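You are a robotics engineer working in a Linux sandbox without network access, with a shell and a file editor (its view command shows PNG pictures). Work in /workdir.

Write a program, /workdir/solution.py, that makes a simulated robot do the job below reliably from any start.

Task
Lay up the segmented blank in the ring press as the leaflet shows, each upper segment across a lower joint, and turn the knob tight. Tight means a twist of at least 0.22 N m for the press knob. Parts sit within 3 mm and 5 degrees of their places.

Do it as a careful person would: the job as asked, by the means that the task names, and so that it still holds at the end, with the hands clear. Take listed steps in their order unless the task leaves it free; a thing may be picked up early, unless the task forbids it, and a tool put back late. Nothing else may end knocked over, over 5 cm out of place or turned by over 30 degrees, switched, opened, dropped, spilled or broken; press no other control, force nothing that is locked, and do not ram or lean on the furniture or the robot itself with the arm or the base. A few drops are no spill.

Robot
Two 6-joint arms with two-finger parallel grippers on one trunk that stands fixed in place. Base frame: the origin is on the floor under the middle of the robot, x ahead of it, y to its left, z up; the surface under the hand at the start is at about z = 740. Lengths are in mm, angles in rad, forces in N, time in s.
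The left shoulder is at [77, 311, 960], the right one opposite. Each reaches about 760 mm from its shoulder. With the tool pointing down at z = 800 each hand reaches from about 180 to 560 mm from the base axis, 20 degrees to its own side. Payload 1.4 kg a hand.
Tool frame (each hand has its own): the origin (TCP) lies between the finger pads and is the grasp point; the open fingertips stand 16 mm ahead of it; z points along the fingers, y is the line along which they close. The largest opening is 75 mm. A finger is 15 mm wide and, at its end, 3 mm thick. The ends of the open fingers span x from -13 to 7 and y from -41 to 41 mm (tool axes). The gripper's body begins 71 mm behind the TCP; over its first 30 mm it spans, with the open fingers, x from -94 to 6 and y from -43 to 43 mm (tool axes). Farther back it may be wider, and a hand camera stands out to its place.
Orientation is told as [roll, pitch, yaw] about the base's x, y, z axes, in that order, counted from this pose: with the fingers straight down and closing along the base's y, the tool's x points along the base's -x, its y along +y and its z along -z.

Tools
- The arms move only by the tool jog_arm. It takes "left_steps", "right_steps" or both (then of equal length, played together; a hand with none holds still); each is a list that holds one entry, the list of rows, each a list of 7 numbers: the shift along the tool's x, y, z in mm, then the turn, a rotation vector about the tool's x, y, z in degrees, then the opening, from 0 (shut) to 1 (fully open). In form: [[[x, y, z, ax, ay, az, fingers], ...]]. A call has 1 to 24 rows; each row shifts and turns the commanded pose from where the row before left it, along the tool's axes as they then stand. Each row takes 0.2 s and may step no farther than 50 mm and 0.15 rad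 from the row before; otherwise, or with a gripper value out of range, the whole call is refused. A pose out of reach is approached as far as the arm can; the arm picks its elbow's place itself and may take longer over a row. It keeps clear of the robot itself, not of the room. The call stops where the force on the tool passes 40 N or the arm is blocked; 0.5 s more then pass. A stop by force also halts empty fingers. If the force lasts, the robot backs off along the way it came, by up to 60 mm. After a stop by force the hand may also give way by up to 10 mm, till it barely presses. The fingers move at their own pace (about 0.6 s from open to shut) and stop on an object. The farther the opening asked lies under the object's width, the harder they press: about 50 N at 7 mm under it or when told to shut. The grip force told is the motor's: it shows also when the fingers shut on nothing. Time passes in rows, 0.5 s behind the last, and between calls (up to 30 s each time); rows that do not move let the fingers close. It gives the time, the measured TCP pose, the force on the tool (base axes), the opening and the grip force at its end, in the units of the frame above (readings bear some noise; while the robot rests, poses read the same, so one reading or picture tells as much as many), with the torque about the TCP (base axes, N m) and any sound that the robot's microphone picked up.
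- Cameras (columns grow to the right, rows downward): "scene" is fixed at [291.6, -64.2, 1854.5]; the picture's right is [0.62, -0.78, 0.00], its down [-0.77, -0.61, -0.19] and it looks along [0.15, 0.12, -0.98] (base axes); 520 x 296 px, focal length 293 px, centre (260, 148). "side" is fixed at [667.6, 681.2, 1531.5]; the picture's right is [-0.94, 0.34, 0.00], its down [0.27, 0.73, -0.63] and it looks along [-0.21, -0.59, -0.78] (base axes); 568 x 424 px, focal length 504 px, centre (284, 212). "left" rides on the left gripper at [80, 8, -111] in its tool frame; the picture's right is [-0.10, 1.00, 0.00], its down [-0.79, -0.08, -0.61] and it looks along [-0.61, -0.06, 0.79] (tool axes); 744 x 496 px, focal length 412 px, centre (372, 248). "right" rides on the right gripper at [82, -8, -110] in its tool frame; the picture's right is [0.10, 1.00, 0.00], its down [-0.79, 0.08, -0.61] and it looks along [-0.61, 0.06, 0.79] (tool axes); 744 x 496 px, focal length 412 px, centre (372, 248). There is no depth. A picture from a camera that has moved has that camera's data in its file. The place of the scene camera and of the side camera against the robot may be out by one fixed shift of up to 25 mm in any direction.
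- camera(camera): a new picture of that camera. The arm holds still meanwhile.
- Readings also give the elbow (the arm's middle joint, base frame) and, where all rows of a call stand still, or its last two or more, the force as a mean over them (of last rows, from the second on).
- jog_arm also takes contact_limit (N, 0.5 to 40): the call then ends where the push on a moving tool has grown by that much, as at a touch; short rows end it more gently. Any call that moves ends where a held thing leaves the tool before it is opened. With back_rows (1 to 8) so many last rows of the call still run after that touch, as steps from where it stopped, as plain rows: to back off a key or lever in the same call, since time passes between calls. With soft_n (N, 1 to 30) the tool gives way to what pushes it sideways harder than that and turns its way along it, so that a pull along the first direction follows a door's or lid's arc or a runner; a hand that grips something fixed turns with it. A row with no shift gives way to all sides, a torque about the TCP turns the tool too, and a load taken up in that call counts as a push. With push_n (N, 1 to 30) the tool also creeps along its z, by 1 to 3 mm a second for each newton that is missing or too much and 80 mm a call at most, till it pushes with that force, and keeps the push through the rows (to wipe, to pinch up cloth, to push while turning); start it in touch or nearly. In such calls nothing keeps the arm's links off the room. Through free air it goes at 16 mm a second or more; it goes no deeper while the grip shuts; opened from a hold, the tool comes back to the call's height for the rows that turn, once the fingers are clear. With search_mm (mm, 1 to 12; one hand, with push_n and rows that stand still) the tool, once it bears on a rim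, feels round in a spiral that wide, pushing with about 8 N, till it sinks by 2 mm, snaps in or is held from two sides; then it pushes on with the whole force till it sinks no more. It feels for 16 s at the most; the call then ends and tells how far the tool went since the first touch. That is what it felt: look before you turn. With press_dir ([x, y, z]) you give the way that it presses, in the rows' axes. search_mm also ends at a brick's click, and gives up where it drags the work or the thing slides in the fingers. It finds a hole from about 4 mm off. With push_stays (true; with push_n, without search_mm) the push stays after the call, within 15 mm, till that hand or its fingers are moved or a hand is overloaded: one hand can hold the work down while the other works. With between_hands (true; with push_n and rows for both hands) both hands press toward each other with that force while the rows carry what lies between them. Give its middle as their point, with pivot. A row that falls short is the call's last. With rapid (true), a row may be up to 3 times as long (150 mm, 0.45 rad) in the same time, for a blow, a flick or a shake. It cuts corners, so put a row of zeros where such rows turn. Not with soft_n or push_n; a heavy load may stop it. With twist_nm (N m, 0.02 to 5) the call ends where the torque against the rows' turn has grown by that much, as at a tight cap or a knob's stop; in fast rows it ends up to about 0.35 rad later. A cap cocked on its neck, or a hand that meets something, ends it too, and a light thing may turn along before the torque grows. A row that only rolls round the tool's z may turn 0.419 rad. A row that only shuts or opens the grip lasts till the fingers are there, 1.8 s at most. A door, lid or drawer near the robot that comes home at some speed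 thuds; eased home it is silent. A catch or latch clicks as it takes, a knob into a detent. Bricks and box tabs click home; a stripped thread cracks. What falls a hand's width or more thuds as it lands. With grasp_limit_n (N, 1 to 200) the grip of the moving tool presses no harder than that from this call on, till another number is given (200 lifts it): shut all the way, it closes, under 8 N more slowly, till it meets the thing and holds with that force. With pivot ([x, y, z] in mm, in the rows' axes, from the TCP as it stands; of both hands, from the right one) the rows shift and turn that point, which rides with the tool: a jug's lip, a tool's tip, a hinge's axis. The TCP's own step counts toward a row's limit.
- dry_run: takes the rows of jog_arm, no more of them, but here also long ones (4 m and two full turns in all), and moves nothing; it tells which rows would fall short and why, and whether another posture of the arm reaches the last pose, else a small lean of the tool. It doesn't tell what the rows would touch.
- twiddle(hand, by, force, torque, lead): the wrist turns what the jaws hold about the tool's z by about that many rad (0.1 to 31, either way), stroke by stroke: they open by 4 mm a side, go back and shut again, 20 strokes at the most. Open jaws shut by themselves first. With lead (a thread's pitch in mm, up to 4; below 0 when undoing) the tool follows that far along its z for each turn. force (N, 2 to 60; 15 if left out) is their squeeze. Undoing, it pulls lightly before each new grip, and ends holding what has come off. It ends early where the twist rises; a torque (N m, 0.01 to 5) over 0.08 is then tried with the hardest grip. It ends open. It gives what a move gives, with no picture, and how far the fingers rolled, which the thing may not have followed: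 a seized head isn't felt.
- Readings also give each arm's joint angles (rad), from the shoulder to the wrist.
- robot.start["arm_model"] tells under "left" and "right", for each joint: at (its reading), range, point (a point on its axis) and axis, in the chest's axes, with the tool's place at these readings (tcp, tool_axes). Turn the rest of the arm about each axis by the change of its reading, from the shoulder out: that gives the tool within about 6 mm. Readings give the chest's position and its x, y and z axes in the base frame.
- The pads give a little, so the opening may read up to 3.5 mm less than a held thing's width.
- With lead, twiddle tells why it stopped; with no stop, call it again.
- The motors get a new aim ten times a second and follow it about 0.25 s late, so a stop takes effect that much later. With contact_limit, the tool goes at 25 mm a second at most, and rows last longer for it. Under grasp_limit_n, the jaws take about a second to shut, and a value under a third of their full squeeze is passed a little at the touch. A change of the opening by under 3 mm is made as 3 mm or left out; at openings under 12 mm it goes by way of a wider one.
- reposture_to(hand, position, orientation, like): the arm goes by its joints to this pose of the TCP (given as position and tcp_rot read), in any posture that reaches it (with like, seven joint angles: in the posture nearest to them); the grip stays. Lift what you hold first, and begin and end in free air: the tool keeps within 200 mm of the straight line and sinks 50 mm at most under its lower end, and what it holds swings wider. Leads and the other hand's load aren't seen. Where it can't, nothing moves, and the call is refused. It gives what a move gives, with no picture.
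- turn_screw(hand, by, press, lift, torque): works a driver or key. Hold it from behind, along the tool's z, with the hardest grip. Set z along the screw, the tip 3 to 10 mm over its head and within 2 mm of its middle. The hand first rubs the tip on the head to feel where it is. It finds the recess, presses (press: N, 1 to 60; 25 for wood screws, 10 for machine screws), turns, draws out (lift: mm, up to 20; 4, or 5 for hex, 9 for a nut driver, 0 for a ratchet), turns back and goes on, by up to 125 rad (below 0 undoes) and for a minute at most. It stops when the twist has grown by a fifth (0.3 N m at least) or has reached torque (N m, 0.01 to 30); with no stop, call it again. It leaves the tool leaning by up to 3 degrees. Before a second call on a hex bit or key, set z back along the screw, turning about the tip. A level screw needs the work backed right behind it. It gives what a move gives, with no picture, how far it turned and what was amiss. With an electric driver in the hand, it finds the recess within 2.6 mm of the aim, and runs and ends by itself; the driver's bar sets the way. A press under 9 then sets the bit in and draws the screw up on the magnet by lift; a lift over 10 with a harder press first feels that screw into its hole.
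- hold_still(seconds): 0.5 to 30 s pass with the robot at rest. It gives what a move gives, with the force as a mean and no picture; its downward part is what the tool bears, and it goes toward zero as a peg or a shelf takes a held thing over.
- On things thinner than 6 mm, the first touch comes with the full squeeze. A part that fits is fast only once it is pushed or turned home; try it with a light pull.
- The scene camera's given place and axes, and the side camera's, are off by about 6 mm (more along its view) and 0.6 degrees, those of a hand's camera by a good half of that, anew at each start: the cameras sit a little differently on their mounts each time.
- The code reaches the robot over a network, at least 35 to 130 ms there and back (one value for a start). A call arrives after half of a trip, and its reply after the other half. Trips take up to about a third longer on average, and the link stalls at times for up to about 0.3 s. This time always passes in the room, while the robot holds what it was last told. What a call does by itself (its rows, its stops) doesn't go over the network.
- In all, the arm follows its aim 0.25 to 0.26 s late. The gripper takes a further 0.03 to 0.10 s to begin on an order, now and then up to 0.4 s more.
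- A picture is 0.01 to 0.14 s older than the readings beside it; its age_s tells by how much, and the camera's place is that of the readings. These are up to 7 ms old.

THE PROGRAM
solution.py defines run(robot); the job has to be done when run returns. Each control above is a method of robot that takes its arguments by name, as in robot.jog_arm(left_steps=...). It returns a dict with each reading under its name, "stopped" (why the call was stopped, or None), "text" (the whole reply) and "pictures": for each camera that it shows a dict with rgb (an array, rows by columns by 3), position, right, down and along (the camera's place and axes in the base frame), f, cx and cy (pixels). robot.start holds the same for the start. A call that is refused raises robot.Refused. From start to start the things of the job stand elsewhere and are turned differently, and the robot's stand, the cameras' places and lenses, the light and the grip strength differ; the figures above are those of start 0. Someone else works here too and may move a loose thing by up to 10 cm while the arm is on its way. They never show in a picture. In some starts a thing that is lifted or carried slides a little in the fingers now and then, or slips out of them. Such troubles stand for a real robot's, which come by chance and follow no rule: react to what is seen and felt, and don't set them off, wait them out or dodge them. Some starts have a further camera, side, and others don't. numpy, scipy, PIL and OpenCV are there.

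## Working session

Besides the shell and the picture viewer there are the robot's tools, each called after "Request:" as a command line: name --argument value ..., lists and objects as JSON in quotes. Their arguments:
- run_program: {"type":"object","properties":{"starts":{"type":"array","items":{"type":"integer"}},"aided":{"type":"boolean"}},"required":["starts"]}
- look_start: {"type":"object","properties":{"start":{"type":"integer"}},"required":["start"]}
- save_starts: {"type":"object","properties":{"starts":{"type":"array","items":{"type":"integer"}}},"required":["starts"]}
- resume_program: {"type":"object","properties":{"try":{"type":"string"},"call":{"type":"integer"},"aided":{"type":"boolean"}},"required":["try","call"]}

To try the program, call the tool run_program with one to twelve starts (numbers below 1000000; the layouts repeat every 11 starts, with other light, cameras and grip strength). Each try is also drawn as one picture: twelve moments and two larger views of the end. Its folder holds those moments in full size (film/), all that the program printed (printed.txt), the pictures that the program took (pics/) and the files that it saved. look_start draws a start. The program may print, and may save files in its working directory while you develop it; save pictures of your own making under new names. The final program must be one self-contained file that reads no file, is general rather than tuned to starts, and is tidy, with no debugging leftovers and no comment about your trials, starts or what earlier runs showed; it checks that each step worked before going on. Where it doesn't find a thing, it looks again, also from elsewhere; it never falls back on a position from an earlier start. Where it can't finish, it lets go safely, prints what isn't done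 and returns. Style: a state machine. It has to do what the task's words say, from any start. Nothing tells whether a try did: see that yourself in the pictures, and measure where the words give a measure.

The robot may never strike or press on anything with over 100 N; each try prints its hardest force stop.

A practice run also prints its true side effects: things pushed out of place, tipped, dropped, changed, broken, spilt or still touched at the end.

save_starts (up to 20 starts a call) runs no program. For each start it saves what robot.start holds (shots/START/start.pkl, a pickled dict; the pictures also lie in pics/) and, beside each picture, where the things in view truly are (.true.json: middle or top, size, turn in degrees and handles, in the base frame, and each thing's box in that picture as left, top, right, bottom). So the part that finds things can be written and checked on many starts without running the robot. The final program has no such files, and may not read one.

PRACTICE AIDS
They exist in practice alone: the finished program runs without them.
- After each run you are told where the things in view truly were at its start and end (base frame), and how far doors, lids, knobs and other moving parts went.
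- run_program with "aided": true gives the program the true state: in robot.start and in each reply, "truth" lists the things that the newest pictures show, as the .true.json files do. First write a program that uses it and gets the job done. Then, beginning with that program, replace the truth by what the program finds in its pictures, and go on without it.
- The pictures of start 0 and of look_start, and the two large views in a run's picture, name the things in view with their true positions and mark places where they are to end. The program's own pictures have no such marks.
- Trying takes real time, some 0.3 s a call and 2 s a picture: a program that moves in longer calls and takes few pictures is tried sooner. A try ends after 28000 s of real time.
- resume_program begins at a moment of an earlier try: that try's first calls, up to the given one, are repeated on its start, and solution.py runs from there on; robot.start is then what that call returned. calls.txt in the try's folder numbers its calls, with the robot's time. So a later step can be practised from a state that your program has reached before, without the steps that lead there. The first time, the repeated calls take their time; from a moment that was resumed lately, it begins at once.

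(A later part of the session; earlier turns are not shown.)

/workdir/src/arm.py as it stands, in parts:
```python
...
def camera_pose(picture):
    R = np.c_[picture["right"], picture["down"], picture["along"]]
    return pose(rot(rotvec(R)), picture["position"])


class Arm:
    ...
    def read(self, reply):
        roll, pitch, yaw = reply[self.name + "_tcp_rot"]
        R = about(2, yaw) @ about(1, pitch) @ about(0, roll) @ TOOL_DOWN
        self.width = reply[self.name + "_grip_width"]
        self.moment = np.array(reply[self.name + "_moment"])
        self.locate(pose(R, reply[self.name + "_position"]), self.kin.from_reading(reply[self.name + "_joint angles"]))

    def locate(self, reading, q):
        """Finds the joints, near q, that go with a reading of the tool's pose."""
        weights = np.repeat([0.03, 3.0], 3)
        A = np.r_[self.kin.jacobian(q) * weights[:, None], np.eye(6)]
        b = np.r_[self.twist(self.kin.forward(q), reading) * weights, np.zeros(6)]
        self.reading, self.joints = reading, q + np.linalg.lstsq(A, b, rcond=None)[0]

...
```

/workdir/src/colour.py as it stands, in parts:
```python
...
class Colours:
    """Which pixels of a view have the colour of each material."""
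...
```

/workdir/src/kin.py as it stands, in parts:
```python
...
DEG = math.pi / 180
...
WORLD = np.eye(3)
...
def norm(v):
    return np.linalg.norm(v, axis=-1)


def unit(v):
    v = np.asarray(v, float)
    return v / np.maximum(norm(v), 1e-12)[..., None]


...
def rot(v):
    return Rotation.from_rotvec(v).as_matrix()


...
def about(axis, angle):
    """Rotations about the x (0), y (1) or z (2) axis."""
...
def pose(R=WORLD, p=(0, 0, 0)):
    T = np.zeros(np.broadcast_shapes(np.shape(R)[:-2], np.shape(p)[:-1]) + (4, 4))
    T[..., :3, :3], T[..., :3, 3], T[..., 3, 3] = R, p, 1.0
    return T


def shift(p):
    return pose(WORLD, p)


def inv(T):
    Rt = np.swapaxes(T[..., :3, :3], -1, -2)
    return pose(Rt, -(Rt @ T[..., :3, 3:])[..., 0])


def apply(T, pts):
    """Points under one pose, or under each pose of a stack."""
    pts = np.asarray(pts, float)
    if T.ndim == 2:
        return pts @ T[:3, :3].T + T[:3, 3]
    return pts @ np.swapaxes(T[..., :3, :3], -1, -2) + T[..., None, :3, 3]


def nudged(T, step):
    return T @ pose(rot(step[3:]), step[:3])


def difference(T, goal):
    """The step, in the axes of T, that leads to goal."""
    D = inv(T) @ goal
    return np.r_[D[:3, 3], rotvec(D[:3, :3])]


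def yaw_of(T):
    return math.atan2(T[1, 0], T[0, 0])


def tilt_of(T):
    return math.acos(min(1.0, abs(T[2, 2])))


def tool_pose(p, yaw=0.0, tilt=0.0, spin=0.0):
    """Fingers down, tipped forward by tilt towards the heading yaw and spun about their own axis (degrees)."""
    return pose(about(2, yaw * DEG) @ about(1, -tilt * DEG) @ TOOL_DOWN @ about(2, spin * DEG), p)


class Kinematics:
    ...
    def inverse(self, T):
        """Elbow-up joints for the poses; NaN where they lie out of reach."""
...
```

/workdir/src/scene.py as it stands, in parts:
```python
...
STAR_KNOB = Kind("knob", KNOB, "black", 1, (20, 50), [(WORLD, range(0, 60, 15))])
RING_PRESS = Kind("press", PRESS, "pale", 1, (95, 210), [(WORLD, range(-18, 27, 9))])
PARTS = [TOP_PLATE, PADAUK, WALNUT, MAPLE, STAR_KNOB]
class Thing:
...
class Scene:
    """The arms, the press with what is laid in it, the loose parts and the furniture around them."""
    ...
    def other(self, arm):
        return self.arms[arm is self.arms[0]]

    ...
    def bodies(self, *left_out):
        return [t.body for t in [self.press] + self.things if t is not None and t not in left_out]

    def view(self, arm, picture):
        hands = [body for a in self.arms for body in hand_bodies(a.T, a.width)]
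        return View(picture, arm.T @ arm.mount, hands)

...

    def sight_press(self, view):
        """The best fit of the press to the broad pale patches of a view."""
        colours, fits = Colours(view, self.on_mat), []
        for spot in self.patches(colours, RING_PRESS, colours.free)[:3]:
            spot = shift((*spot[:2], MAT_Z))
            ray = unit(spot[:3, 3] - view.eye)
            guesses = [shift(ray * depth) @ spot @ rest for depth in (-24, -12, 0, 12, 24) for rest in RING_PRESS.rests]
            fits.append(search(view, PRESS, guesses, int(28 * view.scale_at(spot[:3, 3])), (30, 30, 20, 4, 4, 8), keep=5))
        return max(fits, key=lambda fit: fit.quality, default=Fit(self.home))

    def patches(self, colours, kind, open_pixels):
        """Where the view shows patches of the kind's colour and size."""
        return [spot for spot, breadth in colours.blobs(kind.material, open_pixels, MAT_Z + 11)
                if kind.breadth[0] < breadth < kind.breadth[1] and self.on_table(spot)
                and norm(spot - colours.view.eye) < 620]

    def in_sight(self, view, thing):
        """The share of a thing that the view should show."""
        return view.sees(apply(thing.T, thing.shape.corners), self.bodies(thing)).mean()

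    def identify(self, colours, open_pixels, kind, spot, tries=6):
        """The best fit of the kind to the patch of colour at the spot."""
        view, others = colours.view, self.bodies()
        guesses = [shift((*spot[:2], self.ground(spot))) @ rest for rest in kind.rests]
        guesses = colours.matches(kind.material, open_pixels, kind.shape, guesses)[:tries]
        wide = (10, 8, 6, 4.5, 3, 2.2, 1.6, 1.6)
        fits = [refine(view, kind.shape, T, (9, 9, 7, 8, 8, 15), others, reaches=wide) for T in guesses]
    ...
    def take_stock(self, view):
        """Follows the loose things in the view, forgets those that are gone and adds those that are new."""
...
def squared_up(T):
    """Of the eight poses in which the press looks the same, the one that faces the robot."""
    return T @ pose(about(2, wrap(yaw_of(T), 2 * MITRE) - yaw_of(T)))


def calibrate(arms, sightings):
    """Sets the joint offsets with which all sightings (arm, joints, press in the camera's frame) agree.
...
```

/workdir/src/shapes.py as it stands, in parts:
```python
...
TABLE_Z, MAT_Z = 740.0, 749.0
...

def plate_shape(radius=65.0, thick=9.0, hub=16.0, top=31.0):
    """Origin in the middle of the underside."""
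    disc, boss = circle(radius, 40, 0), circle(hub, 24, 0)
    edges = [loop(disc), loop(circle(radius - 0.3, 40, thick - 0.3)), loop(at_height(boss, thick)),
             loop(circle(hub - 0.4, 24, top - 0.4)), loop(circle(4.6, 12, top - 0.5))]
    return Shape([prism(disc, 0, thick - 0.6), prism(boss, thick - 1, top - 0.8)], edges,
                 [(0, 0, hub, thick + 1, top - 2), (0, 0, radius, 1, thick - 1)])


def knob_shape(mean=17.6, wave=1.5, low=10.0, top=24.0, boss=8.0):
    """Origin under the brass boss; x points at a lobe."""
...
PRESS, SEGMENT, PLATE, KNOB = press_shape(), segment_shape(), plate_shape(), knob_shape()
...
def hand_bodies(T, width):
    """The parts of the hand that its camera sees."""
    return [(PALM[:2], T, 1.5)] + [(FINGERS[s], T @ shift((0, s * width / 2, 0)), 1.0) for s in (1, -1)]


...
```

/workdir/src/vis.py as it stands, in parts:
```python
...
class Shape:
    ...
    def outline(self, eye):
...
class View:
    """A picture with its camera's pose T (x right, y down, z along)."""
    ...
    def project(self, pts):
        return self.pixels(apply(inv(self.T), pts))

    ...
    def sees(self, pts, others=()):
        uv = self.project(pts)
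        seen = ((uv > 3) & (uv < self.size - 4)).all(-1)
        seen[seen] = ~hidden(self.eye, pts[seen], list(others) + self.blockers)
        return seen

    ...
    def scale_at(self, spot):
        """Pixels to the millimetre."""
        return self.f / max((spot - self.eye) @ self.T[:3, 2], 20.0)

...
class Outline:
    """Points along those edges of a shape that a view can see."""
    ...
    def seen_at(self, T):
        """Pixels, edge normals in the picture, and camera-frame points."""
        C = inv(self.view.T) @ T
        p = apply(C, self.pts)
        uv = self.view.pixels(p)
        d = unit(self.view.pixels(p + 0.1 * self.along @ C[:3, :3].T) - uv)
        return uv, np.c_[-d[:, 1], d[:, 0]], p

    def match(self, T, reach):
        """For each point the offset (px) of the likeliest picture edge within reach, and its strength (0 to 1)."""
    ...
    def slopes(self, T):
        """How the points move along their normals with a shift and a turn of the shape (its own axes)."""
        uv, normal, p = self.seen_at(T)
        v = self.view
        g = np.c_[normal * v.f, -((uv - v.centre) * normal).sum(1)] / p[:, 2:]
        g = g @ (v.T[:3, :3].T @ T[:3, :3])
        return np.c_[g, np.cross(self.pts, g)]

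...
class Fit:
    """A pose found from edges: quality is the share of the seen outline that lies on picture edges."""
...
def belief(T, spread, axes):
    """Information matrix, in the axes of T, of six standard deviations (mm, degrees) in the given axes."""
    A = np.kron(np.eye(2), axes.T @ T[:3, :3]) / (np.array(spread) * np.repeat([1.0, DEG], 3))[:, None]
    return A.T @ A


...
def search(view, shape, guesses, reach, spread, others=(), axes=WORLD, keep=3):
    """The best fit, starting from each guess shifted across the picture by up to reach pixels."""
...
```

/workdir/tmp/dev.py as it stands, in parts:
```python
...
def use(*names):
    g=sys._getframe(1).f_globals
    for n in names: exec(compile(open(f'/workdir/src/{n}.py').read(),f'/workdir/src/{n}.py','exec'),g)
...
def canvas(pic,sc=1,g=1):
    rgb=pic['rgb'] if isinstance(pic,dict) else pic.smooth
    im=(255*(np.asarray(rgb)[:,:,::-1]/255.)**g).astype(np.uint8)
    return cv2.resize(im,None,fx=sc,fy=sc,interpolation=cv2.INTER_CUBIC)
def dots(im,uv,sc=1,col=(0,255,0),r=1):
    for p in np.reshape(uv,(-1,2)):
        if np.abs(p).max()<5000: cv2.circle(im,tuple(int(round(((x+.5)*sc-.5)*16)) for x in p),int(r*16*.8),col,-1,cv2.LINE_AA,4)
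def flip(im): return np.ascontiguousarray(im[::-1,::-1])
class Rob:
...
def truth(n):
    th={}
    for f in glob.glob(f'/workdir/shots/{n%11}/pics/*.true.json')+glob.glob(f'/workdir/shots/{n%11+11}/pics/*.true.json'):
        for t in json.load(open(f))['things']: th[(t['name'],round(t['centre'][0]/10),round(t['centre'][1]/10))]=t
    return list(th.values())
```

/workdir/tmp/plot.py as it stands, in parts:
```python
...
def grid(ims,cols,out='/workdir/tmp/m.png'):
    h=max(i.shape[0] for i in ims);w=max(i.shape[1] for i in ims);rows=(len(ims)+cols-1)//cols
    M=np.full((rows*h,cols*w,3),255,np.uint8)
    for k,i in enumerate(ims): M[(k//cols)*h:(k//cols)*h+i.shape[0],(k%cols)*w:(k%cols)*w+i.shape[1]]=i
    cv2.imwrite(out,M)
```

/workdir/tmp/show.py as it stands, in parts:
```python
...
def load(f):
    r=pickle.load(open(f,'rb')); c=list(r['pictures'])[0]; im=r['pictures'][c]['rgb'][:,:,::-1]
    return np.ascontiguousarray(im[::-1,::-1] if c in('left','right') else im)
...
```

View /workdir/tmp/m.png

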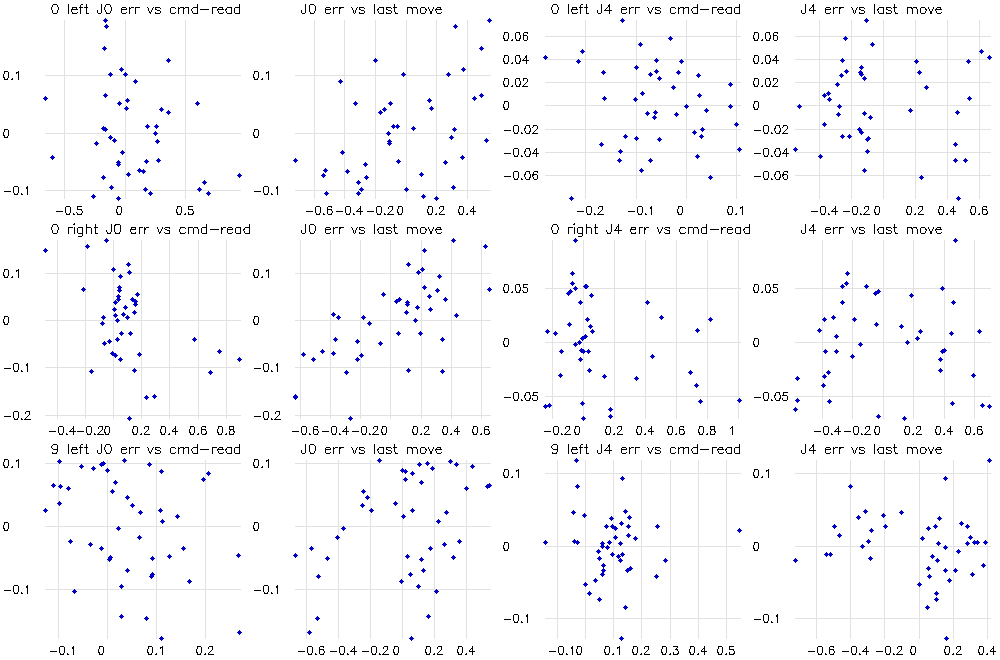

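```bash
cd /workdir
cat runs/012_start2/pics/004_left.json | head -c 600; cat >> tmp/dev.py <<'E'
def pics(run):
    out=[]
    for f in sorted(glob.glob(f'/workdir/runs/{run}/pics/*.png'),key=lambda f:int(os.path.basename(f).split('_')[0])):
        b=os.path.basename(f)
        if not b.startswith('000'): out.append((b.split('_')[1][:-4],f))
    return out
def load_pic(f):
    j=json.load(open(f[:-4]+'.json'));j['rgb']=cv2.imread(f)[:,:,::-1].copy();return j
E
python3 - <<'E'
s=open('/workdir/src/scene.py').read()
a=s.index('    def sight_press');b=s.index('    def patches')
s=s[:a]+'''    def sight_press(self, view):
        """The best fit of the press, sought where it was and at the broad pale patches of the view."""
        others, best = self.bodies(self.press), Fit(self.home)
        for start in self.press_guesses(view):
            middle = start[:3, 3]
            ray, reach = unit(middle - view.eye), int(32 * view.scale_at(middle))
            turns = [rot(ray * roll * DEG) @ about(2, yaw * DEG) for roll in (0, -4, 4) for yaw in (0, -7, 7)]
            guesses = [pose(R @ start[:3, :3], middle + ray * depth) for R in turns for depth in (0, -14, 14)]
            fit = search(view, PRESS, guesses, reach, (30, 30, 20, 4, 4, 8), others, keep=5)
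            for _ in range(2):
                if 0.3 < fit.quality < 0.76:
                    guesses = [shift(ray * depth) @ fit.T for depth in (0, -4, 4, -9, 9)]
                    fit = search(view, PRESS, guesses, reach // 3, (30, 30, 20, 4, 4, 8), others, keep=5)
            best = max(best, fit, key=lambda fit: fit.quality)
            if best.quality > 0.7:
                break
        return best

    def press_guesses(self, view):
        if self.press is not None:
            yield self.press.T
        colours = Colours(view, self.on_mat)
        for spot in self.patches(colours, RING_PRESS, colours.free)[:3]:
            yield from (shift((*spot[:2], MAT_Z)) @ rest for rest in RING_PRESS.rests)

'''+s[b:]
s=s.replace("[(WORLD, range(-18, 27, 9))]","[(WORLD, (0, 22))]")
open('/workdir/src/scene.py','w').write(s)
E
cat > tmp/b7.py <<'E'
import sys;sys.path.insert(0,'/workdir/tmp')
from dev import *
use('kin','vis','shapes','arm','colour','scene','plan')
for n in range(11):
    L=pickle.load(open(f'/workdir/runs/012_start{n}/log.pkl','rb'))
    S=Scene(Rob(start(n)));A={a.name:a for a in S.arms};t=time.time()
    for a,m in zip(S.arms,L['mount']): a.mount=m
    sight=[];qs=[]
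    for h,f in pics(f'012_start{n}')[:13]:
        a=A[h];p=load_pic(f);a.joints=a.kin.inverse(camera_pose(p)@inv(a.told_mount));o=S.other(a);o.joints=o.kin.inverse(tool_pose((290,470*o.side,950),35*o.side,10))
        v=S.view(a,p);fit=S.sight_press(v);qs.append(round(fit.quality,2))
        if fit.quality>.7:
            if n==2 and len(qs)==3: sight=[]
            sight.append((a,a.joints,inv(v.T)@squared_up(fit.T)));P,e=calibrate(S.arms,sight);S.press=Thing(RING_PRESS,P)
    tr=[x for x in truth(n) if 'press' in x['name']][0]['centre']
    print(n,qs,P[:2,3]-tr[:2],round(yaw_of(P)/DEG,1),round(e,1),round(time.time()-t,1))
    pickle.dump(([a.offsets for a in S.arms],P),open(f'/workdir/tmp/off{n}.pkl','wb'))
E
python3 tmp/b7.py
```

```text
{"position": [367.2, 134.0, 1042.0], "right": [0.5837, 0.8118, 0.0165], "down": [0.5074, -0.3805, 0.7731], "along": [0.6339, -0.4428, -0.6341], "f": 411.6, "cx": 372.0, "cy": 248.0, "age_s": 0.018}0 [0.91, 0.91, 0.9, 0.9, 0.93, 0.9, 0.9, 0.89, 0.9, 0.87, 0.9, 0.89, 0.9] [-3.13  6.18] 1.1 3.1 3.8
1 [0.83, 0.83, 0.79, 0.79, 0.84, 0.81, 0.81, 0.87, 0.88, 0.86, 0.87, 0.87, 0.89] [ -0.57 -25.22] -1.9 3.2 4.3
2 [0.84, 0.86, 0.83, 0.79, 0.84, 0.84, 0.84, 0.9, 0.85, 0.88, 0.83, 0.9, 0.87] [ 28.22 -16.96] 0.2 3.2 3.7
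3 [0.91, 0.91, 0.91, 0.89, 0.9, 0.91, 0.91, 0.3, 0.78, 0.84, 0.86, 0.87, 0.82] [ -7.08 -12.39] -1.5 3.4 5.0
4 [0.82, 0.85, 0.83, 0.82, 0.83, 0.82, 0.84, 0.87, 0.86, 0.84, 0.89, 0.9, 0.85] [-5.73 -0.91] -0.2 3.0 4.5
5 [0.85, 0.87, 0.86, 0.84, 0.84, 0.88, 0.85, 0.82, 0.86, 0.82, 0.86, 0.86, 0.86] [-3.96 -5.43] -0.6 3.4 4.2
6 [0.91, 0.91, 0.91, 0.87, 0.9, 0.9, 0.91, 0.9, 0.88, 0.87, 0.89, 0.9, 0.9] [ 2.62 13.6 ] 1.5 3.5 4.4
7 [0.89, 0.91, 0.91, 0.89, 0.9, 0.91, 0.92, 0.92, 0.9, 0.89, 0.92, 0.92, 0.91] [-1.29  0.89] -0.2 2.4 4.2
8 [0.83, 0.84, 0.84, 0.83, 0.82, 0.86, 0.84, 0.91, 0.89, 0.88, 0.91, 0.9, 0.91] [ 7.44 19.69] 2.0 3.2 4.7
9 [0.87, 0.85, 0.88, 0.85, 0.88, 0.85, 0.87, 0.9, 0.89, 0.87, 0.89, 0.89, 0.91] [4.93 9.03] 0.8 2.6 4.6
10 [0.85, 0.84, 0.85, 0.81, 0.85, 0.81, 0.84, 0.87, 0.86, 0.84, 0.87, 0.87, 0.87] [ 3.02 -5.15] -0.4 2.9 4.3
```

```bash
cd /workdir && cat > tmp/b8.py <<'E'
import sys;sys.path.insert(0,'/workdir/tmp')
from dev import *
use('kin','vis','shapes','arm','colour','scene','plan')
def survey(n,show=None):
    L=pickle.load(open(f'/workdir/runs/012_start{n}/log.pkl','rb'));off,P=pickle.load(open(f'/workdir/tmp/off{n}.pkl','rb'))
    S=Scene(Rob(start(n)));A={a.name:a for a in S.arms}
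    for a,o,m in zip(S.arms,off,L['mount']): a.offsets=o;a.mount=m
    S.press=Thing(RING_PRESS,P);S.home=P if n!=2 else shift((-27,14,0))@P;views=[]
    for l in L['survey']:
        for a,j,w in zip(S.arms,l['joints'],l['w']): a.joints,a.width=j,w
        v=S.view(A[l['arm']],l['pic']);S.take_stock(v);views.append(v)
    return S,views
if __name__=='__main__':
  for n in map(int,sys.argv[1:]):
    t=time.time();S,views=survey(n);T=truth(n);pr=[x for x in T if 'press' in x['name']][0]
    W=pose(about(2,(pr['yaw']+90)*DEG),(*pr['centre'][:2],749))@inv(S.home);errs=[];left=list(S.things);out=[]
    for x in T:
        if x is pr: continue
        c=[th for th in left if th.kind.name==x['name'] and norm(apply(W,th.p)-x['centre'])<25]
        if not c: out.append(('MISSED',x['name'],x['centre']));continue
        th=c[0];left.remove(th);errs.append(apply(W,th.p)-x['centre']);tl=tilt_of(th.T)/DEG
        if abs(tl-x['tilt'])>6: out.append(('TILT',x['name'],x['centre'],x['tilt'],round(tl)))
    print(n,round(time.time()-t,1),'s err max',np.abs(errs).max(0),'mean',np.mean(errs,0),out)
    print('    rest',[(th.kind.name[:5],*(apply(W,th.p)-[0,pr['centre'][1],0]).round().astype(int).tolist(),round(tilt_of(th.T)/DEG),round(th.distance)) for th in left])
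E
python3 tmp/b8.py 0 1 2 3 4 5 6 7 8 9 10
```

```text
0 3.1 s err max [8.86 4.52 8.31] mean [-2.42  1.28 -0.05] []
    rest [('plate', 679, -346, 749, 1, 664), ('padau', 522, -325, 759, 1, 406), ('knob', 713, 267, 747, 3, 642), ('maple', 770, 126, 761, 3, 747), ('maple', 773, 149, 758, 11, 868), ('maple', 526, 466, 758, 84, 854)]
1 3.3 s err max [6.21 5.49 9.99] mean [-1.92 -0.48 -1.7 ] [('TILT', 'walnut segment', [345.0, 334.0, 751.0], 0, 7)]
    rest [('plate', 659, -292, 748, 0, 589), ('padau', 534, -307, 758, 3, 413), ('maple', 517, -484, 758, 74, 740), ('maple', 715, -107, 774, 89, 1347), ('maple', 767, 49, 762, 8, 884), ('maple', 767, 79, 762, 77, 1038), ('knob', 582, 287, 752, 3, 496), ('maple', 532, 456, 751, 85, 852)]
2 3.9 s err max [11.87  6.36  7.91] mean [-4.25  1.1  -0.44] [('TILT', 'maple segment', [589.0, 551.0, 759.0], 19, 7)]
    rest [('padau', 522, -328, 756, 0, 377), ('knob', 671, 236, 748, 4, 623), ('maple', 781, 467, 764, 57, 1060), ('maple', 524, 480, 755, 72, 924)]
3 3.2 s err max [7.53 4.12 2.38] mean [-3.39 -0.45  0.58] [('TILT', 'walnut segment', [444.0, -257.0, 758.0], 24, 85)]
    rest [('plate', 681, -326, 750, 0, 652), ('padau', 557, -432, 756, 85, 452), ('maple', 774, 118, 761, 5, 761), ('maple', 777, 144, 758, 3, 794), ('knob', 524, 409, 747, 2, 465), ('maple', 524, 477, 751, 73, 1006)]
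4 3.7 s err max [12.73  4.06  4.75] mean [-4.16 -0.21 -0.51] [('TILT', 'walnut segment', [418.0, 30.0, 760.0], 0, 7)]
    rest [('plate', 671, -329, 751, 0, 613), ('padau', 521, -326, 759, 0, 374), ('maple', 763, 144, 760, 7, 887), ('maple', 773, -156, 760, 85, 1206), ('maple', 762, 118, 760, 1, 960), ('knob', 642, 349, 747, 6, 662), ('maple', 517, 465, 753, 74, 910)]
5 3.2 s err max [ 7.69  4.27 12.78] mean [-2.57  0.55 -0.69] [('MISSED', 'walnut segment', [312.0, 232.0, 751.0])]
    rest [('plate', 674, -319, 751, 1, 741), ('padau', 535, -150, 760, 1, 391), ('maple', 518, -475, 754, 74, 849), ('maple', 772, 139, 761, 3, 806), ('knob', 608, 312, 750, 6, 541), ('walnu', 302, 292, 774, 10, 558)]
6 4.8 s err max [7.61 3.72 5.98] mean [-3.88  0.2  -0.72] [('TILT', 'walnut segment', [493.0, -369.0, 755.0], 14, 6), ('MISSED', 'maple segment', [714.0, 235.0, 760.0])]
    rest [('padau', 521, -326, 759, 3, 402), ('maple', 740, 181, 735, 9, 661), ('knob', 676, 273, 748, 4, 634), ('maple', 761, 126, 760, 11, 918), ('maple', 517, 471, 757, 74, 715)]
7 3.3 s err max [4.7  3.45 3.32] mean [-1.85  0.09 -0.52] []
    rest [('plate', 693, -352, 749, 1, 676), ('padau', 525, -325, 761, 4, 393), ('maple', 777, 155, 760, 82, 741), ('knob', 527, 315, 757, 4, 441)]
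8 4.6 s err max [12.68  5.72 18.  ] mean [-3.99  0.63  1.35] [('TILT', 'walnut segment', [434.0, -9.0, 760.0], 0, 87), ('TILT', 'walnut segment', [348.0, 303.0, 751.0], 0, 9), ('MISSED', 'walnut segment', [294.0, -342.0, 751.0]), ('TILT', 'walnut segment', [464.0, -441.0, 760.0], 0, 88), ('TILT', 'padauk segment', [740.0, -106.0, 754.0], 90, 14)]
    rest [('plate', 709, -338, 750, 0, 853), ('padau', 529, -361, 759, 1, 400), ('walnu', 280, -296, 772, 11, 520), ('maple', 513, -468, 758, 72, 725), ('maple', 767, 124, 760, 5, 846), ('maple', 545, 469, 752, 75, 788), ('walnu', 288, -266, 768, 7, 1025)]
9 3.3 s err max [6.47 5.36 5.13] mean [-3.3   0.02 -0.85] []
    rest [('plate', 660, -301, 750, 1, 604), ('padau', 521, -353, 759, 2, 374), ('knob', 601, 229, 753, 3, 493), ('maple', 514, 471, 758, 73, 774)]
10 3.5 s err max [ 9.71  5.29 12.34] mean [-3.54  0.14 -1.03] [('TILT', 'walnut segment', [307.0, -265.0, 751.0], 0, 9)]
    rest [('plate', 650, -326, 749, 1, 629), ('padau', 522, -328, 758, 2, 405), ('maple', 543, -460, 764, 75, 728), ('knob', 667, 352, 754, 2, 634), ('maple', 767, 135, 760, 11, 934), ('maple', 510, 477, 767, 88, 962)]
```

```bash
cd /workdir && cat > tmp/b9.py <<'E'
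import sys;sys.path.insert(0,'/workdir/tmp')
from dev import *
use('kin','vis','shapes','arm','colour','scene','plan')
from scipy.optimize import minimize
L=pickle.load(open('/workdir/runs/009_start0/log.pkl','rb'));M=pickle.load(open('/workdir/runs/012_start0/log.pkl','rb'))
off,P=pickle.load(open('/workdir/tmp/off0.pkl','rb'))
S=Scene(Rob(start(0)));A={a.name:a for a in S.arms};S.home=P
for a,o,m in zip(S.arms,off,M['mount']): a.offsets=o;a.mount=m
def views(idx):
    out=[]
    for i in idx:
        l=L[i];a=A[l['hand']];a.locate(camera_pose(l['pic'])@inv(a.told_mount),l['q']);a.width=l['w'];v=View(l['pic'],a.T@a.mount,hand_bodies(a.T,a.width));out.append(v)
    return out
def fitdims(make,x0,V,T0,sd):
    x=np.array(x0,float);sh=make(*x);Ts=[search(v,sh,[T0@pose(about(2,y*DEG)) for y in range(0,60,12)],60,(15,15,4,1.5,1.5,20),keep=5).T for v in V]
    for it in range(14):
        reach=[8,8,8,6,6,4,4,3,3,2.5,2,2,2,2][it];sh=make(*x);n=len(x);H=np.zeros((n+6*len(V),)*2);g=np.zeros(len(H));qs=[]
        for k,(v,T) in enumerate(zip(V,Ts)):
            o=Outline(v,sh,T,step=3);offs,st=o.match(T,reach);uv,nr,_=o.seen_at(T);J=np.zeros((len(o),len(H)));J[:,n+6*k:n+6*k+6]=o.slopes(T)
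            eye=apply(inv(T),v.eye);E=sh.outline(eye);t=norm(o.pts-E[o.line,0])/norm(E[o.line,1]-E[o.line,0])
            for i in range(n):
                E2=make(*(x+.05*np.eye(n)[i])).outline(eye);p=E2[o.line,0]+(E2[o.line,1]-E2[o.line,0])*t[:,None];J[:,i]=((v.project(apply(T,p))-uv)*nr).sum(1)/.05
            w=st/(1+(offs/(.45*reach))**2)**2;H+=J.T@(J*w[:,None]);g+=J.T@(w*offs)
            E0=pose(about(2,yaw_of(T)),(*T[:2,3],749));B=belief(E0,(50,50,.25,.3,.3,30),WORLD);s=slice(n+6*k,n+6*k+6);H[s,s]+=B;g[s]+=B@difference(T,E0);qs.append((st*np.exp(-.5*(offs/.7)**2)).mean())
        H[:n,:n]+=np.eye(n)/sd**2;d=np.linalg.solve(H,g);x+=d[:n];Ts=[nudged(T,d[n+6*k:n+6*k+6]) for k,T in enumerate(Ts)]
    print(x,np.array(qs),[T[:3,3] for T in Ts]);return x,Ts
def crop(v,sh,T,size=430):
    uv=Outline(v,sh,T).seen_at(T)[0];c=(uv.min(0)+uv.max(0))/2;r=np.ptp(uv,axis=0).max()*.58;sc=size/2/r
    im=cv2.warpAffine(canvas(v,1,.6),np.c_[np.eye(2)*sc,size/2-c*sc],(size,size),flags=cv2.INTER_CUBIC);dots(im,(uv-c)*sc+size/2,col=(0,0,255),r=1.3);return flip(im)
if __name__=='__main__':
    V=views([4,5,6,7]);x,Ts=fitdims(plate_shape,(65,9,16,31),V,shift((682,-338,749)),2);ims=[crop(v,plate_shape(*x),T) for v,T in zip(V,Ts)][1:]
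    V=views([8,9,10]);x,Ts=fitdims(knob_shape,(17.6,1.5,10,24,8),V,shift((706,275,749)),1);ims+=[crop(v,knob_shape(*x),T) for v,T in zip(V,Ts)]
    grid(ims,3)
E
python3 tmp/b9.py
```

```text
[65.96  6.79 18.32 28.92] [0.76 0.77 0.77 0.7 ] [array([ 686.24, -338.87,  749.13]), array([ 686.3 , -338.42,  749.1 ]), array([ 685.72, -341.43,  748.68]), array([ 687.03, -340.18,  749.06])]
[18.01  1.69 11.05 23.35  8.02] [0.7  0.73 0.69] [array([699.98, 272.15, 749.12]), array([697.79, 280.36, 749.  ]), array([696.19, 275.49, 748.75])]
```

View /workdir/tmp/m.png

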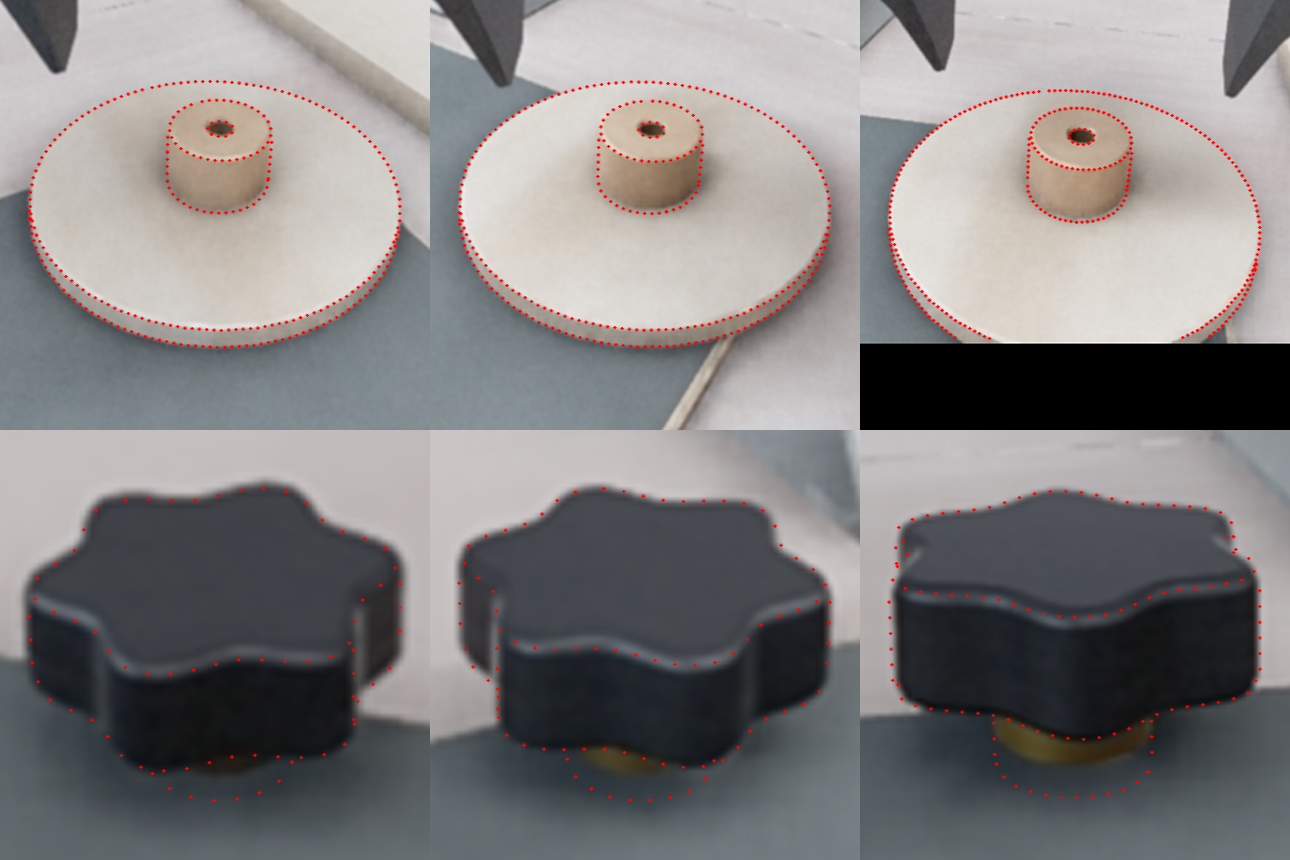

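```bash
cd /workdir && sed -i 's/def plate_shape(radius=65.0, thick=9.0, hub=16.0, top=31.0)/def plate_shape(radius=66.0, thick=6.9, hub=18.3, top=29.0)/' src/shapes.py && python3 - <<'E'
import sys;sys.path.insert(0,'/workdir/tmp')
from b9 import *
V=views([8,9,10]);x,Ts=fitdims(knob_shape,(18,1.7,6.5,19,8),V,shift((706,275,749)),1)
x,Ts=fitdims(knob_shape,x,V,Ts[2],1)
E
cat > tmp/b10.py <<'E'
import sys;sys.path.insert(0,'/workdir/tmp')
from b8 import *
ims=[]
for n,spots in ((8,[(434,-9),(294,-342),(464,-441),(740,-106)]),(3,[(444,-257),(557,-282)]),(5,[(312,232)]),(6,[(714,235)]),(2,[(589,551),(680,-190)])):
    S,views=survey(n);pr=[x for x in truth(n) if 'press' in x['name']][0];W=S.home@inv(pose(about(2,(pr['yaw']+90)*DEG),(*pr['centre'][:2],749)))
    for s in spots:
        p=apply(W,(*s,757));vs=[v for v in views if v.sees(p[None])[0]];vs.sort(key=lambda v:norm(v.eye-p))
        for v in vs[:2]:
            c=v.project(p);sc=240/(110*v.scale_at(p));im=canvas(v,1,.7);C=Colours(v,S.on_mat)
            for m,col in (('walnut',(0,255,0)),('pale',(255,0,0))):
                cs,_=cv2.findContours(C.masks[m].astype(np.uint8),cv2.RETR_LIST,cv2.CHAIN_APPROX_NONE);cv2.drawContours(im,[k for k in cs if len(k)>30],-1,col,1)
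            im=cv2.warpAffine(im,np.c_[np.eye(2)*sc,120-c*sc],(240,240),flags=cv2.INTER_CUBIC)
            for th in S.things:
                if norm(th.p-p)<70: dots(im,(Outline(v,th.shape,th.T).seen_at(th.T)[0]-c)*sc+120,col=(0,0,255),r=1.2)
            im=flip(im);cv2.putText(im,f'{n} {s} {norm(v.eye-p):.0f}',(2,12),0,.4,(0,255,255));ims.append(im)
grid(ims,6)
E
python3 tmp/b10.py
```

```text
[18.99  1.82  6.52 18.94  6.7 ] [0.83 0.85 0.76] [array([707.06, 274.57, 749.05]), array([704.99, 277.08, 748.9 ]), array([706.49, 273.88, 749.06])]
[18.95  1.77  6.83 19.22  5.93] [0.84 0.84 0.79] [array([706.61, 274.43, 749.05]), array([704.54, 277.23, 748.9 ]), array([705.8 , 274.  , 749.07])]
```

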